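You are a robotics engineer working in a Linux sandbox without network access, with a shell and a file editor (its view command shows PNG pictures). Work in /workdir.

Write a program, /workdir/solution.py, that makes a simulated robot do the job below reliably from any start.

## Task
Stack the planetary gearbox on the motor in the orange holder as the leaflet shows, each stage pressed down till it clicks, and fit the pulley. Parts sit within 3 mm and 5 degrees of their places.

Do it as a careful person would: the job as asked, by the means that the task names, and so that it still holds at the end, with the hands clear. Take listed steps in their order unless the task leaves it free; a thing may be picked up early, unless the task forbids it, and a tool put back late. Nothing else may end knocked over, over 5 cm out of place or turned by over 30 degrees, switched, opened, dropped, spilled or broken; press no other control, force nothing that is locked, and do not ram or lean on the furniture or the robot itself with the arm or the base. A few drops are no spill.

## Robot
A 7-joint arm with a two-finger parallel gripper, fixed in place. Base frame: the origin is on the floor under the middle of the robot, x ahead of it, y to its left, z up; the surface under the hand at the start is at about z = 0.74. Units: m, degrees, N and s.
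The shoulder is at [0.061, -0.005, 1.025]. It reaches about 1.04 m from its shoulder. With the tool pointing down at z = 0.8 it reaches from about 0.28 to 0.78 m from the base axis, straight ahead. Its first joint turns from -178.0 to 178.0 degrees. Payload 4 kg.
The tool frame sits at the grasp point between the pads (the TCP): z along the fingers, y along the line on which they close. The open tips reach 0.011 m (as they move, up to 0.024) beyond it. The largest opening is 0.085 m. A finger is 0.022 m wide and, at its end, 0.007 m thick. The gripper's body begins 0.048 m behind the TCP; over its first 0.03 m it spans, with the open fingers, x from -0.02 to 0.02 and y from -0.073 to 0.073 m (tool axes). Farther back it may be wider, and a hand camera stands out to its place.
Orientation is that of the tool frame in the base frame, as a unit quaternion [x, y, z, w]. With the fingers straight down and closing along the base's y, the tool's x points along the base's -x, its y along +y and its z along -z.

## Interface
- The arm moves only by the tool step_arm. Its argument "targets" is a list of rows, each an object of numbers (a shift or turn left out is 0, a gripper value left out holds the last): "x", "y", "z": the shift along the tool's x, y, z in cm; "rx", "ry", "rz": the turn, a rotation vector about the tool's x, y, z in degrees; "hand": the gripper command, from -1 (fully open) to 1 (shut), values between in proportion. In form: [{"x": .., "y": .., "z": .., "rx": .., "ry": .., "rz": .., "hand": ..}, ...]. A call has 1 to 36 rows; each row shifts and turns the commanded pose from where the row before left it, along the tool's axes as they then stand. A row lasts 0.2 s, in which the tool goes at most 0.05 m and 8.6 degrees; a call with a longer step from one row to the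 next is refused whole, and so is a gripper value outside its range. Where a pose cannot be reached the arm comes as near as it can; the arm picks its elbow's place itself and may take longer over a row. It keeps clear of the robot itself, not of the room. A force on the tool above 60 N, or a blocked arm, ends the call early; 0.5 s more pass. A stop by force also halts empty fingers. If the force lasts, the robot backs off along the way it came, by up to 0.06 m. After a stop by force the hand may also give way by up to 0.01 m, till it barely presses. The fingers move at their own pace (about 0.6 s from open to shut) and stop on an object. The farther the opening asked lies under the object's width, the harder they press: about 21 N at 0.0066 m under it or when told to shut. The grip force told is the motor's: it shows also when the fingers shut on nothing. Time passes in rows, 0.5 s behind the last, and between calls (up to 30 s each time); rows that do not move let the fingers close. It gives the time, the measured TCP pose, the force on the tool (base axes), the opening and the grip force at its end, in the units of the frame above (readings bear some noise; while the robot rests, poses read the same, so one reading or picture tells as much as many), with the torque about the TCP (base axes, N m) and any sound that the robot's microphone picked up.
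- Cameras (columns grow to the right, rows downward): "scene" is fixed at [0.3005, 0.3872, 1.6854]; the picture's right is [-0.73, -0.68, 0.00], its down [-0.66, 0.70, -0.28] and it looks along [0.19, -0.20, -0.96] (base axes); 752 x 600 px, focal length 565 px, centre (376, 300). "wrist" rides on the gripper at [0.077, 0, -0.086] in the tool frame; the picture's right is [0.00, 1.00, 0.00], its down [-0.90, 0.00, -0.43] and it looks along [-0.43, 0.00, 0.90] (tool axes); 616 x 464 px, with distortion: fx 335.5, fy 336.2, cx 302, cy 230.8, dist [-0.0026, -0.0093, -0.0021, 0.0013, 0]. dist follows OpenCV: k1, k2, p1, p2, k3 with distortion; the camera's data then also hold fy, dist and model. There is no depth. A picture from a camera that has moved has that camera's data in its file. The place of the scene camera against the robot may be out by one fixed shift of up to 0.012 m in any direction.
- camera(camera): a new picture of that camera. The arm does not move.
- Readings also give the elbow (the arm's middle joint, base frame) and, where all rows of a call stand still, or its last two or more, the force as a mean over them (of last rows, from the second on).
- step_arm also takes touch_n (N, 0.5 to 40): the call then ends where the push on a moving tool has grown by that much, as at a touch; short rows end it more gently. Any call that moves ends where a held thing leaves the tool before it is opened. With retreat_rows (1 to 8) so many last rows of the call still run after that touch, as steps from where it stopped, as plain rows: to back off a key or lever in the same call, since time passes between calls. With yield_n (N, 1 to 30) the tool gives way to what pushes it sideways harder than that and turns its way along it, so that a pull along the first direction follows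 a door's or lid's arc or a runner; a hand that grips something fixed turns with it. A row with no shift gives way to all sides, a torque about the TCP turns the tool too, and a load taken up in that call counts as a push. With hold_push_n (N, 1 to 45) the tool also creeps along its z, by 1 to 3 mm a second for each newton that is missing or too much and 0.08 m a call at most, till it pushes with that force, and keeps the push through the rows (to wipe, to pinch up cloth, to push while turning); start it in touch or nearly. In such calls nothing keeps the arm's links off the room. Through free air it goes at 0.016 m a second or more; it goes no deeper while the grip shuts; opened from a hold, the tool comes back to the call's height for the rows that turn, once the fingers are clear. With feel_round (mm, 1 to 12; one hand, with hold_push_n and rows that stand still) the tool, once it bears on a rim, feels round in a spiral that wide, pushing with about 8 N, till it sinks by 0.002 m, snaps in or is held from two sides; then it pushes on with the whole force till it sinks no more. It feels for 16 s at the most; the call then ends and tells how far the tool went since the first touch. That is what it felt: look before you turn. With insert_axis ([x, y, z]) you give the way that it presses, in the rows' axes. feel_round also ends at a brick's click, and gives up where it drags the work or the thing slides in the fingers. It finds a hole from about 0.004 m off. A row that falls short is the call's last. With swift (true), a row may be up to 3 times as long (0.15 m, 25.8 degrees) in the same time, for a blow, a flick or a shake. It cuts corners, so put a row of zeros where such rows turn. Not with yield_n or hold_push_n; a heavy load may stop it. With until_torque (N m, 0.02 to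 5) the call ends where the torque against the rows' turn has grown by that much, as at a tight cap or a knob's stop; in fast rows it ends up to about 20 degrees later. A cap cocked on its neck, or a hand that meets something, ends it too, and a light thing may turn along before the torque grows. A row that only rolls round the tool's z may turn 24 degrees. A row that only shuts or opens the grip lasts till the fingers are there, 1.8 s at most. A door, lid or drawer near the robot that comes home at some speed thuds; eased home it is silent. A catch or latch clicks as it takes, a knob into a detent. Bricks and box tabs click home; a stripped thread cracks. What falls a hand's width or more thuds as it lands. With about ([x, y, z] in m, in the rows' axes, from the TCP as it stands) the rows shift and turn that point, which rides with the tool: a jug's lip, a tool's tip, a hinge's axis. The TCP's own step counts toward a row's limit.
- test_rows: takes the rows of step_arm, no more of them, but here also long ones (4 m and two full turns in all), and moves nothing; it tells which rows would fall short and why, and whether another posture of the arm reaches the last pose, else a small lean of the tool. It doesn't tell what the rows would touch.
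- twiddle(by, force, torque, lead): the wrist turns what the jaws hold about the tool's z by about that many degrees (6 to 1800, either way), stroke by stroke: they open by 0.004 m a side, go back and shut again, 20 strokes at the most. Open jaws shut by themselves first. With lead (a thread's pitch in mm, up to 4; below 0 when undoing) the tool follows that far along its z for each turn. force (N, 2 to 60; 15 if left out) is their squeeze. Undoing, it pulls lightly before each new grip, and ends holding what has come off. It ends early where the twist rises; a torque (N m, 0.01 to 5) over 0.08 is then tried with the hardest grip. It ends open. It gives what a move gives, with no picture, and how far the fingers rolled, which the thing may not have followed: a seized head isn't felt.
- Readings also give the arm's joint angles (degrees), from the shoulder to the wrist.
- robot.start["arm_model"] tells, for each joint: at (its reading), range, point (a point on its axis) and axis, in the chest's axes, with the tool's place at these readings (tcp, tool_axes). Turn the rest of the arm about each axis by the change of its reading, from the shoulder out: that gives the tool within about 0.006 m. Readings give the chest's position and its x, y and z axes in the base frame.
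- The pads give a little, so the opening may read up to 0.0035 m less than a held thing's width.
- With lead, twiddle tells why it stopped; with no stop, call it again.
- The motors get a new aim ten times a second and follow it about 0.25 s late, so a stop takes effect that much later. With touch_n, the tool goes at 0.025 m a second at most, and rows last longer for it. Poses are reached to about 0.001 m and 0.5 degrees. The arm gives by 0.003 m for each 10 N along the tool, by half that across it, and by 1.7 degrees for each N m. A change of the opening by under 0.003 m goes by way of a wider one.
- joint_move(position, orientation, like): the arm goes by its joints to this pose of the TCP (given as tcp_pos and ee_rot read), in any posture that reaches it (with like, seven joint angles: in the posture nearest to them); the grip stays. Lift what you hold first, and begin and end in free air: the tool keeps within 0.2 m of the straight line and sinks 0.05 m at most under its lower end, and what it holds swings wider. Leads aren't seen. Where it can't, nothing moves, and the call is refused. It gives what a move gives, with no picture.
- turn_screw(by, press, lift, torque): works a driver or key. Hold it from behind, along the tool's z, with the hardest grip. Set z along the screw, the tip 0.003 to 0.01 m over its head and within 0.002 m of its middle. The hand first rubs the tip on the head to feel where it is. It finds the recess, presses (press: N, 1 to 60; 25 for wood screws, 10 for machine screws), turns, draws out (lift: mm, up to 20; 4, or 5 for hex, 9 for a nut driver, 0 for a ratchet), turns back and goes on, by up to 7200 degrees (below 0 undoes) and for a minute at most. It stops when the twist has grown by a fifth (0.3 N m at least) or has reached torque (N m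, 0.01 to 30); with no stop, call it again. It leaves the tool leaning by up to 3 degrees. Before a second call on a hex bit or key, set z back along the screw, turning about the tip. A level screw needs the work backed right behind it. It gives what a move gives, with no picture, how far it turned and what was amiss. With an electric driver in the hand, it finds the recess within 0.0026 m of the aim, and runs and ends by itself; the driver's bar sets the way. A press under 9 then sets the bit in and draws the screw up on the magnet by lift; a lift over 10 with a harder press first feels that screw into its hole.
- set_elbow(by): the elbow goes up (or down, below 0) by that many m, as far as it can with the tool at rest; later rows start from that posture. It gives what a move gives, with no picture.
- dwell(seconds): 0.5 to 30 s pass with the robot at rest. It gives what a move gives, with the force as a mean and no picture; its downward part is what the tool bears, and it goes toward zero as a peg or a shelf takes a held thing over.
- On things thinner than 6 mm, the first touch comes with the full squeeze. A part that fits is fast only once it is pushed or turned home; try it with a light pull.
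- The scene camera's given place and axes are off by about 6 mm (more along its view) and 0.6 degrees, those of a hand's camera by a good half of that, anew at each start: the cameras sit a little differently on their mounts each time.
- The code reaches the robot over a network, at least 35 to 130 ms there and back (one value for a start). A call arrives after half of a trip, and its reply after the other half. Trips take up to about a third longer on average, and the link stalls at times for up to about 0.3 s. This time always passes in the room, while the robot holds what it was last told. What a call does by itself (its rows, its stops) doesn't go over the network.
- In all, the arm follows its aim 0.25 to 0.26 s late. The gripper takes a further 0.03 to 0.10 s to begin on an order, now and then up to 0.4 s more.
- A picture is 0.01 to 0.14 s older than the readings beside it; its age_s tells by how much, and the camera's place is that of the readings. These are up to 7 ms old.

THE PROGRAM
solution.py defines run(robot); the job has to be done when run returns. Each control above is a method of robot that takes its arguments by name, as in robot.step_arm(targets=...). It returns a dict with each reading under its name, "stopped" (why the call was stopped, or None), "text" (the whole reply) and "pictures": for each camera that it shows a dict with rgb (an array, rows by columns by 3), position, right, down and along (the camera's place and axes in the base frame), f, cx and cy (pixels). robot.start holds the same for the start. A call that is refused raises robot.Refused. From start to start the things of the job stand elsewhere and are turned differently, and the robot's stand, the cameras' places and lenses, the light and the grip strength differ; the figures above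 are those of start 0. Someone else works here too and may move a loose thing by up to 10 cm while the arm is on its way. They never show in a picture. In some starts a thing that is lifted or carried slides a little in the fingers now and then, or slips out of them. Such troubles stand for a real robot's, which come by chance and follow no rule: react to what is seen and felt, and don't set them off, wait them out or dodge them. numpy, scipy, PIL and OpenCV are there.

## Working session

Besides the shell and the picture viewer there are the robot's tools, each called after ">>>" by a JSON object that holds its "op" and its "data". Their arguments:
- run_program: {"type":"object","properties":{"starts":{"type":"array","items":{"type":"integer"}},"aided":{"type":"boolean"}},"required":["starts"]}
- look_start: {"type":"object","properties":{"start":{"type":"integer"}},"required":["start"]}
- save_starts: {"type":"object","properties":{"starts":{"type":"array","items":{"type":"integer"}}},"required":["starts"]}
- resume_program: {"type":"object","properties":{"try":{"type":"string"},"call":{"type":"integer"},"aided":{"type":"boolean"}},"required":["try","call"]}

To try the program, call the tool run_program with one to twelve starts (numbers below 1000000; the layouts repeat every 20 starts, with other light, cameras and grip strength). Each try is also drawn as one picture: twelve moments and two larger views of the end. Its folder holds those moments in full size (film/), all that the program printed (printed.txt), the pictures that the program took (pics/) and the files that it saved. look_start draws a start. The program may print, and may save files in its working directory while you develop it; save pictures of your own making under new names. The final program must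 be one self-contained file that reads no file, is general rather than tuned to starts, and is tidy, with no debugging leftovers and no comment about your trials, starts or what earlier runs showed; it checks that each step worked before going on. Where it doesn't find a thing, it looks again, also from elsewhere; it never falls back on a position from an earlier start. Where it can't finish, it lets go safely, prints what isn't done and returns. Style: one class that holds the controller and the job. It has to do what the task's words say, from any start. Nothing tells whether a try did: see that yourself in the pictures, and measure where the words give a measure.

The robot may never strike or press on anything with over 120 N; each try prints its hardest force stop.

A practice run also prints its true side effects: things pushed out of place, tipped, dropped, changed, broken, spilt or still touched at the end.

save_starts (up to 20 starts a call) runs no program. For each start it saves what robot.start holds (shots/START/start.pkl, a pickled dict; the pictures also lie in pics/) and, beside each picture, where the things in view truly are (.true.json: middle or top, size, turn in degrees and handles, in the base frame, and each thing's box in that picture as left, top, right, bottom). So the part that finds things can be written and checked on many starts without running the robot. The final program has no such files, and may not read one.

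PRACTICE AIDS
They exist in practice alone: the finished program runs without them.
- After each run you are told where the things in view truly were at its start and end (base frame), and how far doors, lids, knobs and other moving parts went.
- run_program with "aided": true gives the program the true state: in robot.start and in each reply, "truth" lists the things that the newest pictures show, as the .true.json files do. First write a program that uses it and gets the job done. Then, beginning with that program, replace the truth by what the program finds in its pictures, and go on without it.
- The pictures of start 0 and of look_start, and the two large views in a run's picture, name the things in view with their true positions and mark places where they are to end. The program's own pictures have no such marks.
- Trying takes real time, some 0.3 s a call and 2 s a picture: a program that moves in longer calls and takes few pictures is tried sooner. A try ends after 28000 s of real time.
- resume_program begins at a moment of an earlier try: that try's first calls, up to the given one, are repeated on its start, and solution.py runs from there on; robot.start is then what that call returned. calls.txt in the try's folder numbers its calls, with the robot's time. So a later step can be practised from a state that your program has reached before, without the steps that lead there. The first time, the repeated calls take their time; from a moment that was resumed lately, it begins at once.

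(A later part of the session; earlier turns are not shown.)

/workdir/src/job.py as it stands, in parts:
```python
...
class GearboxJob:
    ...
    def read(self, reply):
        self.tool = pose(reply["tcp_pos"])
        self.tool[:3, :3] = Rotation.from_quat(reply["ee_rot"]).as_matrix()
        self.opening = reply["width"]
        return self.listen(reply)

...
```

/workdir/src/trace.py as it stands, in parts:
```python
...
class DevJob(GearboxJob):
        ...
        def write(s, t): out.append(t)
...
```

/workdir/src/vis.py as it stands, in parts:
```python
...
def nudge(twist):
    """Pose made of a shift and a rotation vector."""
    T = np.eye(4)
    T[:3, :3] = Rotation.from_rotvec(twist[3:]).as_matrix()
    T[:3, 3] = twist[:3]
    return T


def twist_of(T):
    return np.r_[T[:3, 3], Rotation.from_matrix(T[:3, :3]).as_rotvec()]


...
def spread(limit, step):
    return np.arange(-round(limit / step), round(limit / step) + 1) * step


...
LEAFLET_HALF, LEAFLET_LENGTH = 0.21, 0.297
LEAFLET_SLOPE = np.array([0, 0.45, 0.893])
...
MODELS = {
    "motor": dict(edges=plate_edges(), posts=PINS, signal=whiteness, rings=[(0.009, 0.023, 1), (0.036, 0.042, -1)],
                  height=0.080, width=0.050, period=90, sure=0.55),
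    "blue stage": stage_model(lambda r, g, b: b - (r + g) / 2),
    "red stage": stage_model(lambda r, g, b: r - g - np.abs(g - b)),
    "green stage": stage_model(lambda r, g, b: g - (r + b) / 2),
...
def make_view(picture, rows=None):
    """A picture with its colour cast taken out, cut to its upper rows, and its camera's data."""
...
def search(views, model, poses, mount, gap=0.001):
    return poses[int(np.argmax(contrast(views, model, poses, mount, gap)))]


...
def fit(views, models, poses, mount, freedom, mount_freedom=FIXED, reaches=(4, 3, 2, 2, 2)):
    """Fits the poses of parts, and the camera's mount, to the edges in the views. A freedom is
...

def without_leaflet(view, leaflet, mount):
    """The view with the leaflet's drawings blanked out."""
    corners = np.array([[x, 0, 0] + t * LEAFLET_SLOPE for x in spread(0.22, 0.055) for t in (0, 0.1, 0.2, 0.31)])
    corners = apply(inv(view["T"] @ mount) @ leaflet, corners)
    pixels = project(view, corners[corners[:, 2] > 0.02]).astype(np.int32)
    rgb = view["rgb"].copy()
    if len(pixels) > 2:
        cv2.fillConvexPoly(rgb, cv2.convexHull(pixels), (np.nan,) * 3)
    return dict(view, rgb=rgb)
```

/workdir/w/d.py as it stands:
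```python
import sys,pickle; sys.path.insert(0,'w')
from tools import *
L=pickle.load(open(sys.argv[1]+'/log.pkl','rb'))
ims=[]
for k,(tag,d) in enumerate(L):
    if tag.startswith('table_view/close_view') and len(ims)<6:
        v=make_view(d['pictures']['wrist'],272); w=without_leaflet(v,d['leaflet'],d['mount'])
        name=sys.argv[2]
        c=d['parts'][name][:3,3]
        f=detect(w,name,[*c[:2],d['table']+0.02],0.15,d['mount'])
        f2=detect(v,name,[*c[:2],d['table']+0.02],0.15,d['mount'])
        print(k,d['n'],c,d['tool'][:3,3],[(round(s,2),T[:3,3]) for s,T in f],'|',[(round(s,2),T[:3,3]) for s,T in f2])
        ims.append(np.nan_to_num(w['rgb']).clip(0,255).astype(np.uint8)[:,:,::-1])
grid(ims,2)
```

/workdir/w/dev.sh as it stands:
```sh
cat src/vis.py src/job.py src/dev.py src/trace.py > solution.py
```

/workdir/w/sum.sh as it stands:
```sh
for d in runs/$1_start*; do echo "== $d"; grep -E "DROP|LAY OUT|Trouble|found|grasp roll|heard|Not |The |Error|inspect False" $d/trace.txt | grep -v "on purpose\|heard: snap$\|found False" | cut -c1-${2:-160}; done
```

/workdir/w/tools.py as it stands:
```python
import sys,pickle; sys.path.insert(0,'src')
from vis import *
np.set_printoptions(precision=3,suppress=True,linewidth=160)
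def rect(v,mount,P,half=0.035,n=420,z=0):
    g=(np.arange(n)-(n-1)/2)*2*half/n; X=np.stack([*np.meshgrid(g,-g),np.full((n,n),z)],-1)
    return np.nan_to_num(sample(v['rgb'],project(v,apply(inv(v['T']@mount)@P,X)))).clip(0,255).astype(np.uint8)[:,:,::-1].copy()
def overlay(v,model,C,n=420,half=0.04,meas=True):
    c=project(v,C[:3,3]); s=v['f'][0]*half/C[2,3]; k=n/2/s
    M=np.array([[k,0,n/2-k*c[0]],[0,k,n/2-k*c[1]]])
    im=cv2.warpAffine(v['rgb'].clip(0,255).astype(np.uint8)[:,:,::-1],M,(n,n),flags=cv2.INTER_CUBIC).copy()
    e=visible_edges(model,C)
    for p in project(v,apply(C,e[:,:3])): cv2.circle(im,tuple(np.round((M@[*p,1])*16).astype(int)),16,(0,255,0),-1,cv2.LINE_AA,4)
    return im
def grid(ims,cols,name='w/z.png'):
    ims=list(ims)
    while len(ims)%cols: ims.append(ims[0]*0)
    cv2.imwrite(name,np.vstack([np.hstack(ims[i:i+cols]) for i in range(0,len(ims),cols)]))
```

View /workdir/w/z.png

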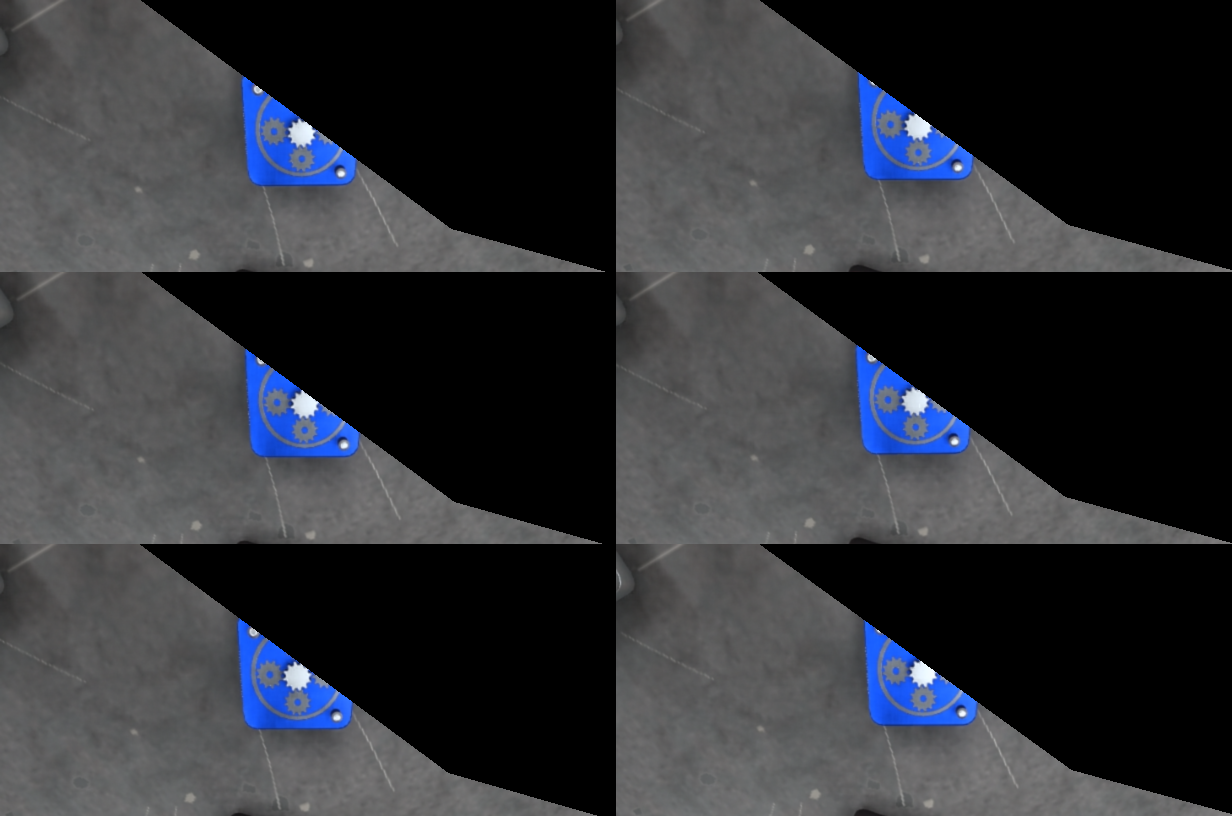

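```bash
cd /workdir && python3 - <<'E'
s=open('src/vis.py').read()
i=s.index('def without_leaflet')
s=s[:i]+'''def without_leaflet(view, leaflet, mount):
    """The view with the leaflet blanked out."""
    T = inv(view["T"] @ mount) @ leaflet
    rows, columns = np.indices(view["rgb"].shape[:2])
    rays = np.dstack([(np.dstack([columns, rows]) - view["c"]) / view["f"], np.ones(rows.shape)])
    sheet = np.c_[T[:3, 0], T[:3, :3] @ LEAFLET_SLOPE, T[:3, 3]]
    across, up, scale = np.moveaxis(rays @ inv(sheet).T, -1, 0)
    hidden = (np.abs(across) < (LEAFLET_HALF + 0.01) * scale) & (up > 0) & (up < (LEAFLET_LENGTH + 0.015) * scale)
    return dict(view, rgb=np.where(hidden[..., None], np.float32("nan"), view["rgb"]))
'''
open('src/vis.py','w').write(s)
E
python3 w/d.py runs/021_start13 "blue stage" | cut -c1-200; sh w/sum.sh 021 150 | grep -v "blue stage is not where\|found True blue stage . 42[23]" | head -190
```

```text
10 24 [ 0.423 -0.412  0.76 ] [ 0.373 -0.432  0.83 ] [(np.float64(0.96), array([ 0.423, -0.413,  0.759]))] | [(np.float64(0.96), array([ 0.423, -0.413,  0.759])), (np.float64(0.08), array([ 0.447, -0.5
12 32 [ 0.423 -0.413  0.759] [ 0.37  -0.434  0.829] [(np.float64(0.97), array([ 0.423, -0.413,  0.759]))] | [(np.float64(0.97), array([ 0.423, -0.413,  0.759])), (np.float64(0.05), array([ 0.449, -0.4
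14 40 [ 0.423 -0.413  0.759] [ 0.372 -0.432  0.829] [(np.float64(0.98), array([ 0.423, -0.413,  0.759]))] | [(np.float64(0.98), array([ 0.423, -0.413,  0.759])), (np.float64(0.09), array([ 0.446, -0.5
16 48 [ 0.423 -0.413  0.759] [ 0.372 -0.434  0.831] [(np.float64(0.99), array([ 0.423, -0.413,  0.759]))] | [(np.float64(0.99), array([ 0.423, -0.413,  0.759])), (np.float64(0.09), array([ 0.446, -0.5
18 56 [ 0.423 -0.413  0.759] [ 0.373 -0.435  0.829] [(np.float64(0.97), array([ 0.423, -0.413,  0.759]))] | [(np.float64(0.97), array([ 0.423, -0.413,  0.759])), (np.float64(0.1), array([ 0.446, -0.51
20 64 [ 0.423 -0.413  0.759] [ 0.37  -0.432  0.831] [(np.float64(0.99), array([ 0.423, -0.413,  0.759]))] | [(np.float64(0.99), array([ 0.423, -0.413,  0.759])), (np.float64(0.09), array([ 0.447, -0.5
== runs/021_start0
 35  72.7 == DROP blue stage 0
   [36 t=73.7] heard: thud
 44  82.6  inspect False ([0.622, 0.17, 0.753], -107.0, 0)
 48  90.4 found True blue stage [620.75 170.15 759.36] ([0.622, 0.17, 0.753], -107.0, 0)
 95 162.7 == DROP red stage 2
104 172.2  inspect False ([0.607, 0.255, 0.86], -91.0, 12)
118 213.0 LAY OUT red stage [605.58 255.13 855.79] 0 ([0.607, 0.255, 0.86], -91.0, 12) [(0.79, 0), (0.53, 90), (0.24, 168)]
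119 213.0   grasp roll -29 lean 0 -> 0
133 251.8 found True red stage [514.92 141.27 759.35] ([0.516, 0.141, 0.753], -103.0, 0)
178 320.2 == DROP output stage 2
206 361.6 == DROP pulley 1
   [207 t=362.6] heard: thud, thud
215 371.1  inspect False ([0.49, 0.258, 0.749], -91.0, 0)
219 376.9 found True pulley [488.43 257.53 757.25] ([0.49, 0.258, 0.749], -91.0, 0)
The gearbox is stacked and the pulley is fitted.
== runs/021_start1
Trouble: stopped in row 8: the held thing left the tool; the commanded pose is now the measured one
 37  70.6 found True blue stage [567.4   12.89 759.76] ([0.567, 0.013, 0.753], 24.0, 0)
Trouble: stopped in row 8: the held thing left the tool; the commanded pose is now the measured one
 53  97.2 found True blue stage [570.85   4.99 759.74] ([0.57, 0.005, 0.753], 6.0, 0)
 68 124.2 == DROP blue stage 2
 77 133.2  inspect False ([0.432, -0.215, 0.84], 45.0, 12)
 91 173.2 LAY OUT blue stage [ 432.36 -214.07  836.15] 0 ([0.432, -0.215, 0.84], 45.0, 12) [(0.82, 0), (0.52, 90), (0.26, 168)]
 92 173.2   grasp roll -23 lean 0 -> 0
106 213.6 found True blue stage [568.36  10.16 759.71] ([0.568, 0.01, 0.753], 61.0, 0)
Trouble: stopped in row 8: the held thing left the tool; the commanded pose is now the measured one
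123 241.5 found True blue stage [568.14  10.22 759.72] ([0.567, 0.01, 0.753], 62.0, 0)
177 319.0 == DROP red stage 2
186 327.7  inspect False ([0.446, -0.211, 0.86], 45.0, 12)
212 405.4 LAY OUT red stage [ 451.47 -209.81  856.15] 0 ([0.451, -0.21, 0.858], 37.0, 12) [(0.83, 0), (0.59, 90), (0.27, 168)]
213 405.4   grasp roll -24 lean 0 -> 0
227 443.5 found True red stage [569.69  11.49 759.71] ([0.569, 0.011, 0.753], 61.0, 0)
Trouble: stopped in row 8: the held thing left the tool; the commanded pose is now the measured one
246 473.7 found True red stage [572.22  19.39 759.71] ([0.571, 0.019, 0.753], 63.0, 0)
Trouble: stopped in row 8: the held thing left the tool; the commanded pose is now the measured one
263 501.6 found True red stage [572.69  20.54 759.71] ([0.572, 0.021, 0.753], 64.0, 0)
354 619.4 == DROP output stage 1
   [355 t=620.4] heard: thud
363 628.7  inspect False ([0.378, -0.15, 0.764], -115.0, 0)
367 634.5 found True output stage [ 379.33 -150.41  759.74] ([0.378, -0.15, 0.764], -115.0, 0)
372 641.7 LAY OUT output stage [ 379.24 -150.48  763.73] 0 ([0.378, -0.15, 0.764], -115.0, 0) [(0.83, 0), (0.59, 90), (0.27, 168)]
373 641.7   grasp roll 89 lean -30 -> -30
Trouble: the output stage had to be moved out of a tight place
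390 683.8 found True output stage [566.88  12.03 759.72] ([0.566, 0.012, 0.764], 151.0, 0)
Trouble: stopped in row 9: the held thing left the tool; the commanded pose is now the measured one
408 711.8 found True output stage [533.55 -90.52 759.73] ([0.533, -0.091, 0.764], -176.0, 0)
454 782.5 == DROP pulley 0
   [455 t=783.5] heard: thud
463 792.1  inspect False ([0.359, -0.219, 0.749], 29.0, 0)
467 797.6 found True pulley [ 360.01 -218.87  757.63] ([0.359, -0.219, 0.749], 29.0, 0)
472 806.1 LAY OUT pulley [ 359.96 -218.96  748.68] 0 ([0.359, -0.219, 0.749], 29.0, 0) [(0.83, 0), (0.59, 90), (0.27, 168)]
473 806.1   grasp roll 67 lean 40 -> 40
Trouble: the pulley had to be moved out of a tight place
491 860.3 found True pulley [568.17  13.4  757.62] ([0.567, 0.013, 0.749], -29.0, 0)
The gearbox is stacked and the pulley is fitted.
== runs/021_start12
 36  74.5 == DROP blue stage 0
 45  84.7  inspect False ([0.432, -0.159, 0.753], -174.0, 168)
 59 123.0 LAY OUT blue stage [ 432.59 -159.29  754.12] 168 ([0.432, -0.159, 0.753], -174.0, 168) [(0.17, 0), (0.17, 90), (0.8, 168)]
 60 123.0   grasp roll -62 lean 0 -> 0
 85 200.3 LAY OUT blue stage [489.74 -39.78 754.12] 168 ([0.489, -0.04, 0.753], -35.0, 168) [(0.2, 0), (0.21, 90), (0.82, 168)]
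 86 200.3   grasp roll 60 lean -30 -> 52
111 286.2 LAY OUT blue stage [486.76 -42.96 764.8 ] 90 ([0.485, -0.046, 0.765], 172.0, 90) [(0.35, 0), (0.76, 90), (0.21, 168)]
112 286.2   grasp roll -92 lean -30 -> 55
126 329.5 found True blue stage [488.09 -43.44 759.9 ] ([0.487, -0.043, 0.753], 174.0, 0)
177 413.8 == DROP red stage 1
186 423.8  inspect False ([0.333, -0.175, 0.753], -138.0, 168)
200 464.1 LAY OUT red stage [ 333.8  -174.6   754.12] 168 ([0.333, -0.175, 0.753], -138.0, 168) [(0.19, 0), (0.19, 90), (0.74, 168)]
202 464.1   grasp roll 165 lean 0 -> 0
227 544.8 LAY OUT red stage [487.28 -38.94 754.12] 168 ([0.487, -0.039, 0.753], 144.0, 168) [(0.17, 0), (0.2, 90), (0.78, 168)]
228 544.8   grasp roll -121 lean -30 -> 52
253 622.6 LAY OUT red stage [486.29 -39.15 764.8 ] 90 ([0.485, -0.042, 0.765], 174.0, 90) [(0.32, 0), (0.74, 90), (0.22, 168)]
254 622.6   grasp roll -91 lean -15 -> 55
269 664.8 found True red stage [486.83 -43.23 759.88] ([0.486, -0.043, 0.753], 175.0, 0)
320 745.0 == DROP output stage 1
329 754.8  inspect False ([0.335, -0.311, 0.758], 26.0, 125)
349 825.8 LAY OUT output stage [ 335.15 -313.    758.28] 126 ([0.335, -0.311, 0.758], 26.0, 125) [(0.69, 0), (0.67, 90), (0.84, 126)]
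350 825.8   grasp roll -106 lean -30 -> 55
365 880.2 found True output stage [ 292.94 -364.08  759.86] ([0.293, -0.364, 0.764], 7.0, 0)
426 965.0 == DROP pulley 0
   [427 t=966.1] heard: thud
435 975.5  inspect False ([0.349, -0.211, 0.749], 158.0, 0)
439 980.3 found True pulley [ 349.4  -211.87  757.78] ([0.349, -0.211, 0.749], 158.0, 0)
444 987.4 LAY OUT pulley [ 349.44 -211.25  748.98] 0 ([0.349, -0.211, 0.749], 158.0, 0) [(0.69, 0), (0.67, 90), (0.84, 126)]
Trouble: the hand cannot get at the pulley
449 997.6 found True pulley [ 349.21 -211.92  757.79] ([0.349, -0.211, 0.749], 158.0, 0)
454 1004.6 LAY OUT pulley [ 349.76 -211.3   749.01] 0 ([0.349, -0.211, 0.749], 158.0, 0) [(0.69, 0), (0.67, 90), (0.84, 126)]
Trouble: the hand cannot get at the pulley
459 1014.7 found True pulley [ 349.53 -211.98  757.78] ([0.349, -0.211, 0.749], 158.0, 0)
464 1024.3 LAY OUT pulley [ 349.77 -211.36  748.93] 0 ([0.349, -0.211, 0.749], 158.0, 0) [(0.69, 0), (0.67, 90), (0.84, 126)]
Trouble: the hand cannot get at the pulley
469 1034.1 found True pulley [ 349.46 -211.91  757.79] ([0.349, -0.211, 0.749], 158.0, 0)
474 1041.0 LAY OUT pulley [ 349.49 -211.35  748.91] 0 ([0.349, -0.211, 0.749], 158.0, 0) [(0.69, 0), (0.67, 90), (0.84, 126)]
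Trouble: the hand cannot get at the pulley
479 1051.3 found True pulley [ 349.31 -211.82  757.79] ([0.349, -0.211, 0.749], 158.0, 0)
484 1058.2 LAY OUT pulley [ 349.82 -211.22  748.93] 0 ([0.349, -0.211, 0.749], 158.0, 0) [(0.69, 0), (0.67, 90), (0.84, 126)]
Trouble: the hand cannot get at the pulley
489 1068.3 found True pulley [ 349.49 -211.68  757.8 ] ([0.349, -0.211, 0.749], 158.0, 0)
494 1075.2 LAY OUT pulley [ 349.6  -211.13  748.95] 0 ([0.349, -0.211, 0.749], 158.0, 0) [(0.69, 0), (0.67, 90), (0.84, 126)]
Trouble: the hand cannot get at the pulley
499 1085.2 found True pulley [ 349.35 -211.86  757.79] ([0.349, -0.211, 0.749], 158.0, 0)
504 1094.7 LAY OUT pulley [ 349.73 -211.24  748.95] 0 ([0.349, -0.211, 0.749], 158.0, 0) [(0.69, 0), (0.67, 90), (0.84, 126)]
Trouble: the hand cannot get at the pulley
509 1104.6 found True pulley [ 349.5  -211.6   757.79] ([0.349, -0.211, 0.749], 158.0, 0)
514 1114.0 LAY OUT pulley [ 349.58 -211.33  748.98] 0 ([0.349, -0.211, 0.749], 158.0, 0) [(0.69, 0), (0.67, 90), (0.84, 126)]
Trouble: the hand cannot get at the pulley
519 1124.1 found True pulley [ 349.31 -211.49  757.78] ([0.349, -0.211, 0.749], 158.0, 0)
524 1131.0 LAY OUT pulley [ 349.49 -211.12  748.99] 0 ([0.349, -0.211, 0.749], 158.0, 0) [(0.69, 0), (0.67, 90), (0.84, 126)]
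Trouble: the hand cannot get at the pulley
Not fitted: pulley
== runs/021_start13
Not fitted: blue stage, red stage, output stage, pulley
== runs/021_start14
 31  63.4 found True blue stage [506.38 482.04 759.79] ([0.505, 0.481, 0.753], -106.0, 0)
Trouble: the blue stage does not sit in the fingers as it should
 53 105.5 found True blue stage [508.61 481.51 759.82] ([0.507, 0.481, 0.753], -106.0, 0)
 67 130.9 == DROP blue stage 2
 76 139.8  inspect False ([0.614, 0.264, 0.84], -89.0, 11)
 90 179.3 LAY OUT blue stage [614.04 263.78 836.22] 0 ([0.614, 0.264, 0.84], -89.0, 11) [(0.81, 0), (0.52, 90), (0.24, 168)]
 91 179.3   grasp roll -27 lean 0 -> 0
105 220.1 found True blue stage [564.4  120.95 759.78] ([0.563, 0.12, 0.753], -137.0, 0)
166 311.9 == DROP red stage 1
175 321.1  inspect False ([0.661, 0.131, 0.753], -70.0, 168)
189 365.3 LAY OUT red stage [663.33 130.92 754.04] 168 ([0.661, 0.131, 0.753], -70.0, 168) [(0.22, 0), (0.24, 90), (0.76, 168)]
190 365.3   grasp roll 6 lean 20 -> 20
215 438.8 LAY OUT red stage [563.36 120.14 754.04] 168 ([0.562, 0.12, 0.753], -105.0, 168) [(0.22, 0), (0.24, 90), (0.81, 168)]
216 438.8   grasp roll -28 lean 55 -> -27
240 516.0 LAY OUT red stage [564.59 122.39 764.72] 90 ([0.561, 0.124, 0.765], -143.0, 90) [(0.4, 0), (0.78, 90), (0.22, 168)]
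241 516.0   grasp roll 114 lean -30 -> 55
257 574.7 found True red stage [563.85 120.21 759.78] ([0.563, 0.12, 0.753], 74.0, 0)
301 647.9 == DROP output stage 0
   [302 t=648.9] heard: thud
310 657.6  inspect False ([0.523, 0.251, 0.764], 88.0, 0)
314 663.3 found True output stage [524.67 250.97 759.77] ([0.523, 0.251, 0.764], 88.0, 0)
319 673.9 LAY OUT output stage [524.33 250.92 764.  ] 0 ([0.523, 0.251, 0.764], 88.0, 0) [(0.4, 0), (0.78, 90), (0.22, 168)]
320 673.9   grasp roll 60 lean 40 -> 40
Trouble: the output stage had to be moved out of a tight place
335 724.3 found True output stage [564.21 119.08 759.77] ([0.563, 0.119, 0.764], -17.0, 0)
378 789.3 == DROP pulley 0
   [379 t=790.5] heard: thud
387 799.3  inspect False ([0.535, 0.151, 0.749], 94.0, 180)
391 804.9 found True pulley [536.29 151.57 757.7 ] ([0.535, 0.151, 0.749], 94.0, 180)
The gearbox is stacked and the pulley is fitted.
== runs/021_start16
 35  72.4 == DROP blue stage 0
 44  82.3  inspect False ([0.483, 0.369, 0.776], -161.0, 17)
 48  89.2 found True blue stage [479.49 365.67 759.67] ([0.483, 0.369, 0.776], -161.0, 17)
Trouble: the blue stage was not found
Trouble: the blue stage was not found
Trouble: the blue stage was not found
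Trouble: the blue stage was not found
Trouble: the blue stage was not found
Trouble: the blue stage was not found
Trouble: the blue stage was not found
Trouble: the blue stage was not found
Not fitted: blue stage, red stage, output stage, pulley
== runs/021_start17
 39  77.8 == DROP blue stage 1
 48  87.2  inspect False ([0.494, 0.323, 0.753], -43.0, 168)
 62 128.8 LAY OUT blue stage [493.41 322.22 753.49] 168 ([0.494, 0.323, 0.753], -43.0, 168) [(0.18, 0), (0.17, 90), (0.78, 168)]
 63 128.8   grasp roll 10 lean -30 -> 52
 87 208.9 LAY OUT blue stage [495.42 373.29 764.17] 90 ([0.499, 0.374, 0.765], -113.0, 90) [(0.38, 0), (0.74, 90), (0.2, 168)]
 88 208.9   grasp roll -67 lean 0 -> 55
Trouble: the fingers missed the blue stage
109 262.0 LAY OUT blue stage [487.61 435.44 764.17] 90 ([0.491, 0.434, 0.765], -110.0, 90) [(0.36, 0), (0.77, 90), (0.19, 168)]
110 262.0   grasp roll -64 lean -15 -> 55
125 304.4 found True blue stage [491.5  377.02 759.24] ([0.492, 0.377, 0.753], -109.0, 0)
173 376.1 == DROP red stage 0
   [174 t=377.1] heard: thud
182 385.8  inspect False ([0.536, 0.319, 0.753], -38.0, 0)
186 394.0 found True red stage [535.5  318.8  759.22] ([0.536, 0.319, 0.753], -38.0, 0)
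240 477.6 == DROP output stage 2
249 486.4  inspect False ([0.597, 0.255, 0.891], -45.0, 12)
269 555.1 LAY OUT output stage [599.74 253.98 886.47] 0 ([0.598, 0.253, 0.89], -49.0, 12) [(0.85, 0), (0.55, 90), (0.76, 126)]
270 555.1   grasp roll 14 lean 0 -> 0
285 597.1 found True output stage [652.12 116.43 759.23] ([0.653, 0.117, 0.764], -19.0, 0)
   [320 t=645.7] heard: snap, pop
340 675.9 == DROP pulley 1
349 685.3  inspect False ([0.473, 0.168, 0.749], 62.0, 180)
353 689.7 found True pulley [472.72 167.24 757.17] ([0.473, 0.168, 0.749], 62.0, 180)
Not sure: a latch was heard to let go.
The gearbox is stacked and the pulley is fitted.
== runs/021_start18
 35  69.7 == DROP blue stage 2
 44  78.8  inspect False ([0.314, -0.463, 0.84], 2.0, 11)
 58 118.2 LAY OUT blue stage [ 312.44 -460.21  836.18] 0 ([0.314, -0.463, 0.84], 2.0, 11) [(0.83, 0), (0.51, 90), (0.22, 168)]
 59 118.2   grasp roll -29 lean 0 -> 0
 74 163.9 found True blue stage [ 535.39 -450.59  759.79] ([0.536, -0.452, 0.753], -44.0, 0)
111 223.2 LAY OUT red stage [ 210.73 -482.09  753.25] 0 ([0.211, -0.483, 0.753], -168.0, 0) [(0.83, 0), (0.51, 90), (0.22, 168)]
```

View /workdir/w/z.png

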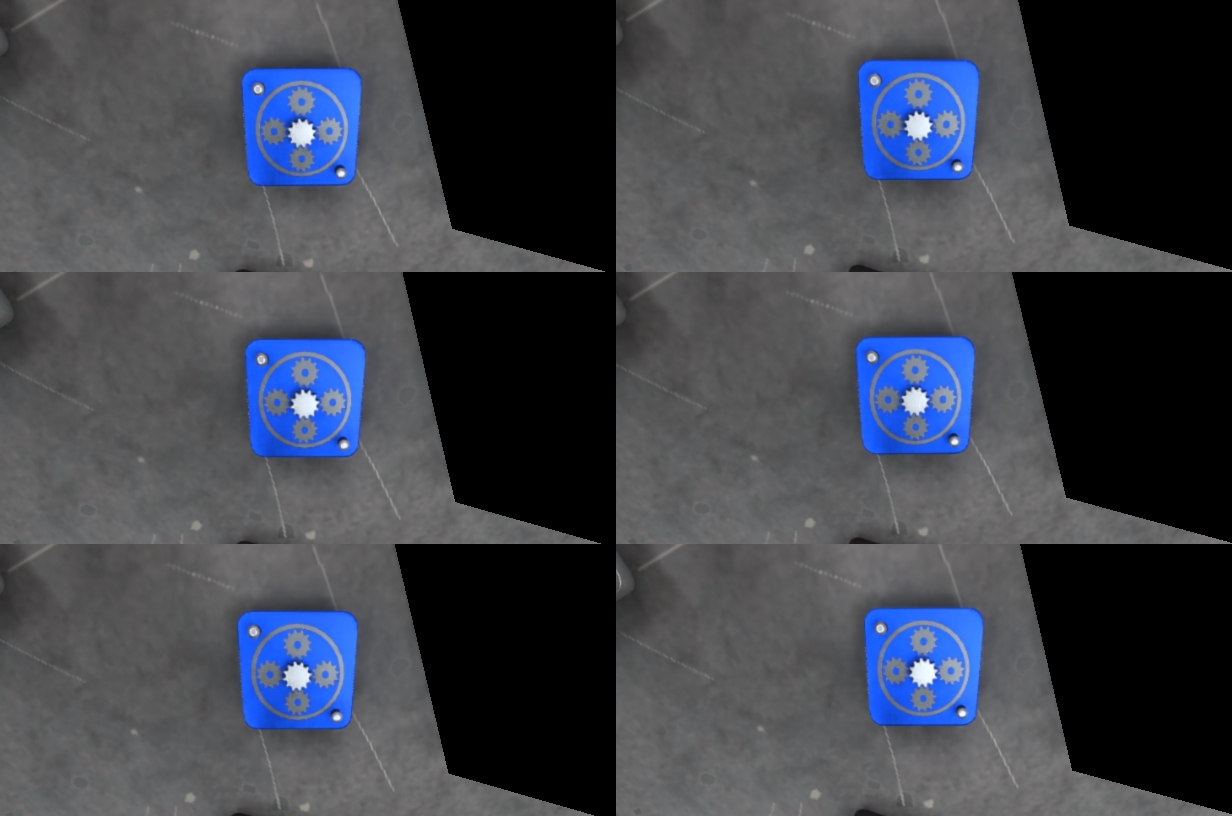

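```bash
cd /workdir && for s in 18 19; do echo == $s; grep -E "DROP|LAY OUT|Trouble|found|grasp roll|heard|Not |The |Error|inspect False" runs/021_start$s/trace.txt | grep -v "on purpose\|heard: snap$\|found False" | cut -c1-130 | tail -n +6 | head -40; done; echo; sed -n '/^285/,/^335/p' runs/021_start17/trace.txt | cut -c1-170; tail -3 runs/021_start12/printed.txt
```

```text
== 18
111 223.2 LAY OUT red stage [ 210.73 -482.09  753.25] 0 ([0.211, -0.483, 0.753], -168.0, 0) [(0.83, 0), (0.51, 90), (0.22, 168)]
112 223.2   grasp roll -95 lean -30 -> -30
Trouble: the red stage had to be moved out of a tight place
127 264.2 found True red stage [ 157.69 -472.56  759.73] ([0.158, -0.473, 0.753], -138.0, 0)
142 292.0 == DROP red stage 0
   [143 t=293.0] heard: thud
151 302.4  inspect False ([0.21, -0.48, 0.753], 18.0, 0)
155 309.9 found True red stage [ 208.9  -479.45  759.79] ([0.21, -0.48, 0.753], 18.0, 0)
160 318.2 LAY OUT red stage [ 209.03 -478.85  753.18] 0 ([0.21, -0.48, 0.753], 18.0, 0) [(0.83, 0), (0.51, 90), (0.22, 168)]
161 318.2   grasp roll -89 lean -15 -> -15
Trouble: the red stage had to be moved out of a tight place
176 365.5 found True red stage [ 535.41 -450.51  759.8 ] ([0.536, -0.451, 0.753], 46.0, 0)
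224 439.1 == DROP output stage 1
233 448.6  inspect False ([0.247, -0.434, 0.76], 12.0, 119)
247 498.3 LAY OUT output stage [ 244.79 -432.3   758.16] 126 ([0.247, -0.434, 0.76], 12.0, 119) [(0.71, 0), (0.62, 90), (0.89, 126
248 498.3   grasp roll -13 lean 20 -> 55
272 583.4 LAY OUT output stage [ 181.86 -404.75  764.68] 90 ([0.184, -0.406, 0.765], -41.0, 90) [(0.6, 0), (0.84, 90), (0.75, 126)
273 583.4   grasp roll -61 lean -30 -> 55
287 628.0 found True output stage [ 195.09 -391.62  759.74] ([0.196, -0.393, 0.764], -41.0, 0)
334 698.2 == DROP pulley 0
   [335 t=699.2] heard: thud
343 708.5  inspect False ([0.289, -0.372, 0.749], -104.0, 0)
347 713.6 found True pulley [ 288.49 -371.27  757.67] ([0.289, -0.372, 0.749], -104.0, 0)
The gearbox is stacked and the pulley is fitted.
== 19
120 235.7 == DROP red stage 1
129 245.4  inspect False ([0.31, -0.459, 0.765], 37.0, 90)
143 285.1 LAY OUT red stage [ 307.94 -461.5   764.72] 90 ([0.31, -0.459, 0.765], 37.0, 90) [(0.49, 0), (0.85, 90), (0.17, 168)]
144 285.1   grasp roll 134 lean -30 -> 55
161 342.0 found True red stage [ 483.75 -434.65  759.79] ([0.485, -0.435, 0.753], 75.0, 0)
218 421.9 == DROP output stage 1
   [219 t=423.2] heard: thud
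227 431.6  inspect False ([0.161, -0.509, 0.758], -161.0, 125)
241 481.9 LAY OUT output stage [ 160.45 -509.56  758.2 ] 126 ([0.161, -0.509, 0.758], -161.0, 125) [(0.8, 0), (0.65, 90), (0.93, 1
242 481.9   grasp roll 102 lean 20 -> 55
266 576.1 LAY OUT output stage [ 125.82 -466.6   764.72] 90 ([0.126, -0.467, 0.765], 69.0, 90) [(0.56, 0), (0.87, 90), (0.72, 126)
267 576.1   grasp roll -29 lean -30 -> 55
282 627.4 found True output stage [  76.37 -498.38  759.79] ([0.077, -0.499, 0.764], -58.0, 0)
345 724.0 == DROP pulley 2
354 733.1  inspect False ([0.282, -0.502, 0.903], -55.0, 104)
Trouble: the pulley was not found
Trouble: the pulley was not found
Trouble: the pulley was not found
Trouble: the pulley was not found
Trouble: the pulley was not found
Trouble: the pulley was not found
Trouble: the pulley was not found
Trouble: the pulley was not found
Trouble: the pulley was not found
Not fitted: pulley

285 597.1 found True output stage [652.12 116.43 759.23] ([0.653, 0.117, 0.764], -19.0, 0)
285 597.1 pick output stage
296 612.1   locate [-0.2   0.05  0.17  0.    0.   -0.05]
296 612.1   take [16.5, 56.7, 11.4, 69.5, -11.7, 55.3, -22.3] [0.7, -0.4, -0.2]
298 616.0  picked roll -31 force 21 [16.8, 52.6, 12.0, 68.0, -11.0, 60.8, -23.3]
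301 621.0   locate [-0.11  0.01  0.5  -0.    0.    0.03]
301 621.0  present roll -76 [-0.11  0.01  0.03]
306 627.5   miss [0.48 0.19 5.41 0.02 0.43 0.08] F [-1.16  0.27  1.03]
313 635.9   IN   [ 0.09  0.26  1.41 -0.17  0.09 -0.24] F [-0.45 -0.21 -0.76]
317 639.6   locate [-0.22  0.21  1.95  0.09  0.83 -0.16]
317 639.6  inspect True ([0.601, 0.262, 0.886], -45.0, 0)
   [320 t=645.7] heard: snap, pop
320 645.7   touch 8 True 12.7
324 649.5   locate [-0.13  0.02  0.62  0.05  0.78 -0.07]
324 649.5  inspect True ([0.601, 0.262, 0.885], -45.0, 0)
324 649.5 pick pulley
334 664.8   locate [-0.17  0.19  0.16  0.    0.    0.51]
334 664.8   take [46.5, 52.7, -3.1, 78.6, 3.5, 49.2, -8.4] [-1.0, 0.5, -0.4]
336 668.9  picked roll -6 force 21 [46.3, 48.3, -3.3, 77.1, 3.5, 55.0, -8.3]
339 674.0  grip [-1.05 -0.42  7.61] moved [-0.9  -0.25  0.74] [-0.29 -1.39 -0.7 ]
339 674.0   locate [ 0.19  0.01  0.1   0.    0.   -0.09]
339 674.0  present roll 4 [ 0.19  0.01 -0.09]
340 675.9 == DROP pulley 1
Trouble: dropped on purpose
342 678.1 RECOVER 0.0509 [574.8 245.3 951.8]
347 683.5   locate None
349 685.3   locate None
349 685.3  inspect False ([0.473, 0.168, 0.749], 62.0, 180)
353 689.7 found True pulley [472.72 167.24 757.17] ([0.473, 0.168, 0.749], 62.0, 180)
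353 689.7 pick pulley
362 702.5   locate [0.18 0.05 0.07 0.   0.   0.61]
362 702.5   take [23.0, 41.3, 1.4, 106.3, -1.7, 32.4, -4.2] [0.8, 0.4, -0.1]
364 706.6  picked roll -6 force 21 [22.6, 35.7, 1.2, 104.8, -1.6, 39.3, -4.1]
367 710.3  grip [-0.94 -0.41  8.62] moved [-0.61 -0.56  0.78] [ 0.28 -1.16  0.05]
367 710.3   locate [ 0.11 -0.25  0.1   0.    0.   -0.  ]
367 710.3  present roll 4 [ 0.11 -0.25 -0.  ]
375 721.8   touch 4 True 1.7
375 721.8   IN   [-0.51 -0.43  6.69 -0.15 -0.06 -0.2 ] F [-0.5   0.44 -1.3 ]
379 725.4   locate [-0.15 -0.48 -0.48 -0.46  1.15  0.16]
379 725.4  inspect True ([0.602, 0.262, 0.893], 73.0, 180)
383 734.3   touch 8 True 12.9
387 738.1   locate [ 0.31 -0.31  0.14  0.27  0.73  0.47]
387 738.1  inspect True ([0.602, 0.262, 0.893], 73.0, 180)
387 738.1 RECOVER 0.0588 [601.3 262.2 943.5]
Not sure: a latch was heard to let go.
The gearbox is stacked and the pulley is fitted.
Trouble: the hand cannot get at the pulley
Trouble: the hand cannot get at the pulley
Not fitted: pulley
```

```bash
cd /workdir && sed -n '/^ 31 /,/^ 53 /p' runs/021_start14/trace.txt | cut -c1-170; echo; sed -n '/^ 87 /,/^109 /p' runs/021_start17/trace.txt | cut -c1-170
```

```text
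 31  63.4 found True blue stage [506.38 482.04 759.79] ([0.505, 0.481, 0.753], -106.0, 0)
 31  63.4 pick blue stage
 39  77.1   locate [ 0.06  0.09  0.02 -0.   -0.    0.06]
 39  77.1   take [46.6, 63.0, -1.0, 53.9, 1.1, 62.7, 26.2] [0.0, -0.1, -0.3]
 41  81.1  picked roll 27 force 21 [46.5, 59.5, -1.3, 52.0, 1.2, 68.2, 26.1]
Trouble: the blue stage does not sit in the fingers as it should
 44  86.7 RECOVER 0.0499 [610.9 211.6 872.4]
 47  96.5   touch 4 True 3.2
 48  97.5   put [507.5 481.5 764.4] roll 26 [46.6, 63.0, -1.2, 53.9, 1.3, 62.6, 25.9] [0.0, -0.4, 0.5]
 53 105.5 found True blue stage [508.61 481.51 759.82] ([0.507, 0.481, 0.753], -106.0, 0)

 87 208.9 LAY OUT blue stage [495.42 373.29 764.17] 90 ([0.499, 0.374, 0.765], -113.0, 90) [(0.38, 0), (0.74, 90), (0.2, 168)]
 88 208.9   grasp roll -67 lean 0 -> 55
 92 218.6   take [54.1, 53.2, 24.7, 78.1, -24.3, 53.8, -50.2] [-0.5, -1.0, -0.6]
Trouble: the fingers missed the blue stage
 94 221.6 RECOVER 0.0852 [493.3 376.9 777.7]
109 262.0 LAY OUT blue stage [487.61 435.44 764.17] 90 ([0.491, 0.434, 0.765], -110.0, 90) [(0.36, 0), (0.77, 90), (0.19, 168)]
```

```bash
cd /workdir && cat > w/e.py <<'E'
import sys,pickle; sys.path.insert(0,'w')
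from tools import *
L=pickle.load(open(sys.argv[1]+'/log.pkl','rb'))
ns=[int(a) for a in sys.argv[2:]]
ims=[]
for tag,d in L:
    if d['n'] in ns:
        print(tag,d['n'],d['held'],d['width'], None if d['grip'] is None else d['grip'][:3,3]*1000, [(x['name'],x['centre'],x['yaw'],x['tilt']) for x in d['truth'] if d['held'] and d['held'].split()[0] in x['name']], d['tool'][:3,3])
        ims.append(d['pictures']['wrist']['rgb'][:,:,::-1])
grid(ims,2)
E
python3 w/e.py runs/021_start14 39 43 44 45; sed -n '38,48p' runs/021_start14/calls.txt | cut -c1-150
```

```text
pick/pick 39 None 0.0662 None [] [0.507 0.481 0.764]
present/present 44 blue stage 0.0499 [ 0.121 -0.729  4.493] [('blue gear stage', [0.611, 0.211, 0.862], -90.0, 0)] [0.611 0.212 0.872]
38 77.1 s step_arm
39 77.2 s camera
40 79.0 s step_arm
41 81.1 s step_arm
42 83.4 s step_arm
43 86.7 s step_arm
44 86.7 s camera
45 88.9 s step_arm
46 93.2 s step_arm
47 96.5 s step_arm
48 97.5 s step_arm
```

View /workdir/w/z.png

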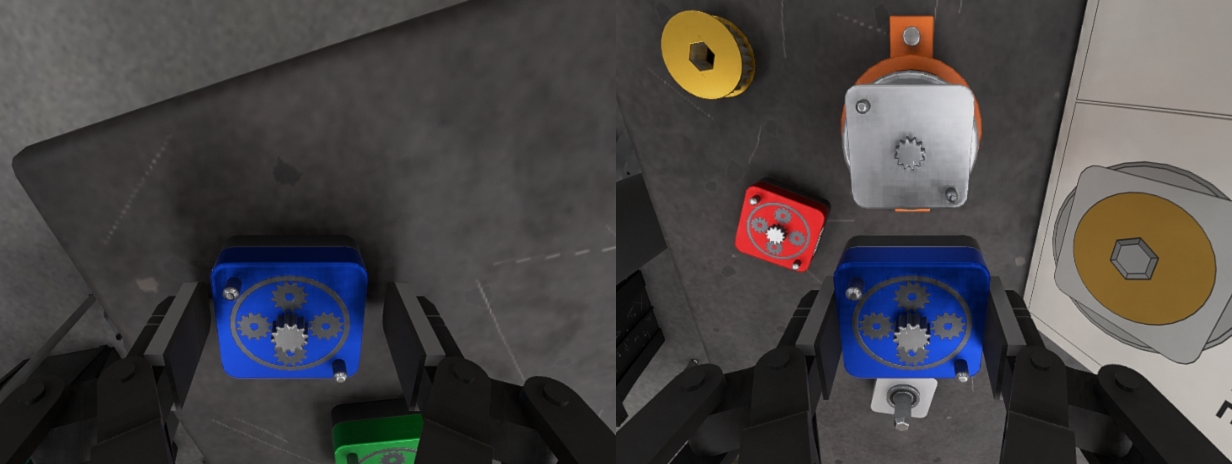

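```bash
cd /workdir && cat > w/f.py <<'E'
import sys,pickle,glob; sys.path.insert(0,'w')
from tools import *
def mg(view,model,tool,grip,mount):
    slides = [nudge(np.r_[x, 0, z, 0, np.radians(lean), 0]) @ grip
                  for x in spread(0.008, 0.001) for z in spread(0.008, 0.001) for lean in spread(9, 3)]
    S = search([view], model, [tool @ T for T in slides], mount)
    fr=np.array([0.01, 0.01, 0.01, 0.1, 0.1, 0.2])
    (T,), _, sh = fit([view], [model], [S], mount, fr)
    (T2,), _, sh2 = fit([view], [model], [tool@grip], mount, fr)
    return S,T,sh[0,0],T2,sh2[0,0]
D=np.array([1e3]*3+[57.3]*3)
np.set_printoptions(precision=1)
allv=[]
for run in sys.argv[1:]:
  for f in sorted(glob.glob(f'runs/{run}*/log.pkl')):
    L=pickle.load(open(f,'rb'))
    for tag,d in L:
        if d['held'] and tag.split('/')[0] in('present','engage'):
            v=make_view(d['pictures']['wrist']); G=d['tool']@d['grip']
            S,T,s,T2,s2=mg(v,MODELS[d['held']],d['tool'],d['grip'],d['mount'])
            allv.append((d['held'],s,s2))
            dd=twist_of(inv(T2)@T)*D
            if s<0.72 or s2<0.72 or norm(dd[:3])>0.4:
                print(f[5:17],d['n'],d['held'],'search',twist_of(inv(G)@S)*D,'fit',twist_of(inv(G)@T)*D,round(s,2),'direct',twist_of(inv(G)@T2)*D,round(s2,2))
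for n in MODELS:
    a=np.array([x[1:] for x in allv if x[0]==n])
    if len(a): print(n,len(a),np.percentile(a*100,[0,5,50],axis=0).T)
E
python3 w/f.py 021 017
```

```text
021_start0/l 177 output stage search [ 4.2 -0.   4.  -0.  -3.  -0. ] fit [ 0.3  1.6 -0.7 -0.4  1.4  0.1] 0.82 direct [-0.9  1.6 -0.5  0.1 -1.  -0.6] 0.64
021_start1/l 67 blue stage search [ 0. -0. -8.  0. -0.  0.] fit [ 0.1 -0.4 -7.7 -0.3 -0.2  0.4] 0.89 direct [-1.5 -1.  -2.1  2.1  1.1  4. ] 0.1
021_start1/l 176 red stage search [-1.  0. -4. -0. -0.  0.] fit [-0.7 -0.1 -4.5  0.4 -1.3  0.5] 0.95 direct [ 2.2 -0.2 -3.3  1.9 -2.3 -0.3] 0.22
021_start1/l 421 output stage search [ 0.   1.2 -3.   3.  -0.   0. ] fit [ 1.3 -0.8 -0.4  1.2 -0.5 -0.2] 0.98 direct [ 1.3  1.1 -1.1 -0.9 -0.3 -0.3] 0.63
021_start14/ 44 blue stage search [-5.4 -0.  -7.  -0.   6.  -0. ] fit [-4.6 -0.8 -5.8  0.7  3.9 -0.4] 0.5 direct [-4.1 -1.  -5.4  2.1  3.4 -0.4] 0.49
021_start19/ 36 blue stage search [ 0.  0. -1. -0.  0. -0.] fit [-0.4 -0.8 -0.   0.2 -0.1 -0.3] 0.7 direct [-0.4 -0.8 -0.   0.3 -0.1 -0.2] 0.7
017_start1/l 34 blue stage search [-0.  0. -4.  0. -0.  0.] fit [-0.3 -0.7 -4.6 -0.3  0.6  0.1] 0.89 direct [-1.9 -0.5 -3.9 -1.4  2.7  0.4] 0.42
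017_start10/ 53 blue stage search [-0.   0.2 -7.   0.  -0.  -0. ] fit [ 0.4 -0.2 -7.5  0.9  0.  -0.1] 0.97 direct [-0.3 -0.9 -2.5 -2.9  4.  -0.2] 0.24
017_start10/ 97 red stage search [ 0.  -0.1 -6.  -0.   0.   0. ] fit [-0.2 -0.1 -6.   0.7 -0.3  0.3] 0.98 direct [-0.1  3.6 -5.8  2.8  0.2  0.1] 0.29
017_start15/ 112 output stage search [ 0.  -0.1 -7.   0.  -0.  -0. ] fit [ 0.3  0.2 -6.4 -1.2  0.1 -0.5] 0.83 direct [ 0.8  0.3  1.4  5.9 -7.   0.6] 0.17
017_start3/l 118 output stage search [-3.2 -0.   1.  -0.   3.   0. ] fit [ 1.   1.2 -4.4  0.1 -0.9  0.3] 0.89 direct [-2.3 -0.9  2.4  3.9  4.7  2.3] 0.38
017_start5/l 34 blue stage search [ 0.  1. -8.  0. -0.  0.] fit [ -0.8  -0.6 -10.7  -1.9  -0.4   0.8] 0.93 direct [ 0.  -2.4 -3.9 -5.1 -4.6  1.3] 0.21
017_start5/l 89 red stage search [ 0. -0. -5.  0. -0.  0.] fit [ 0.2  0.  -5.5  0.1 -0.4  0.2] 0.94 direct [ 2.9  0.  -4.2  2.3 -0.6 -0.1] 0.24
017_start5/l 136 output stage search [ 1.2  0.  -4.  -0.  -3.  -0. ] fit [-1.7 -1.2 -0.4 -0.1 -0.8  0.6] 0.93 direct [-0.1 -1.3 -0.6  0.1  1.7  0.3] 0.66
017_start7/l 104 red stage search [ 0. -0. -5.  0. -0. -0.] fit [ 0.4 -0.1 -4.9 -0.7 -0.6  0.1] 0.99 direct [ 2.9 -0.  -4.6 -0.7 -0.6 -0.1] 0.33
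017_start7/l 149 output stage search [ 0. -0. -7. -0. -0.  0.] fit [-0.1 -0.5 -7.2  0.3  0.  -0.5] 0.97 direct [-0.9  0.5 -1.8  2.7  0.1 -0.1] 0.28
blue stage 69 [[50.3 75.1 92.6]
 [10.1 44.8 92.6]]
red stage 66 [[75.2 79.5 95. ]
 [21.6 43.8 94.6]]
output stage 58 [[72.3 75.5 86. ]
 [17.4 59.3 84.9]]
pulley 37 [[80.6 83.7 90.8]
 [80.6 83.7 90.8]]
```

```bash
cd /workdir && cat > w/g.py <<'E'
import sys,pickle,glob; sys.path.insert(0,'w')
sys.argv=['x']
exec(open('w/f.py').read().split('allv=[]')[0])
L=pickle.load(open('runs/021_start14/log.pkl','rb'))
ims=[]
for tag,d in L:
    if d['n'] in (44,66):
        v=make_view(d['pictures']['wrist']); G=d['tool']@d['grip']; m=MODELS[d['held']]
        S,T,s,T2,s2=mg(v,m,d['tool'],d['grip'],d['mount'])
        print(d['n'],s,s2)
        for P in (G,T): ims.append(overlay(v,m,inv(v['T']@d['mount'])@P,600,0.035))
grid(ims,2)
E
python3 w/g.py
```

```text
44 0.5033557046979866 0.4864864864864865
66 0.777027027027027 0.777027027027027
```

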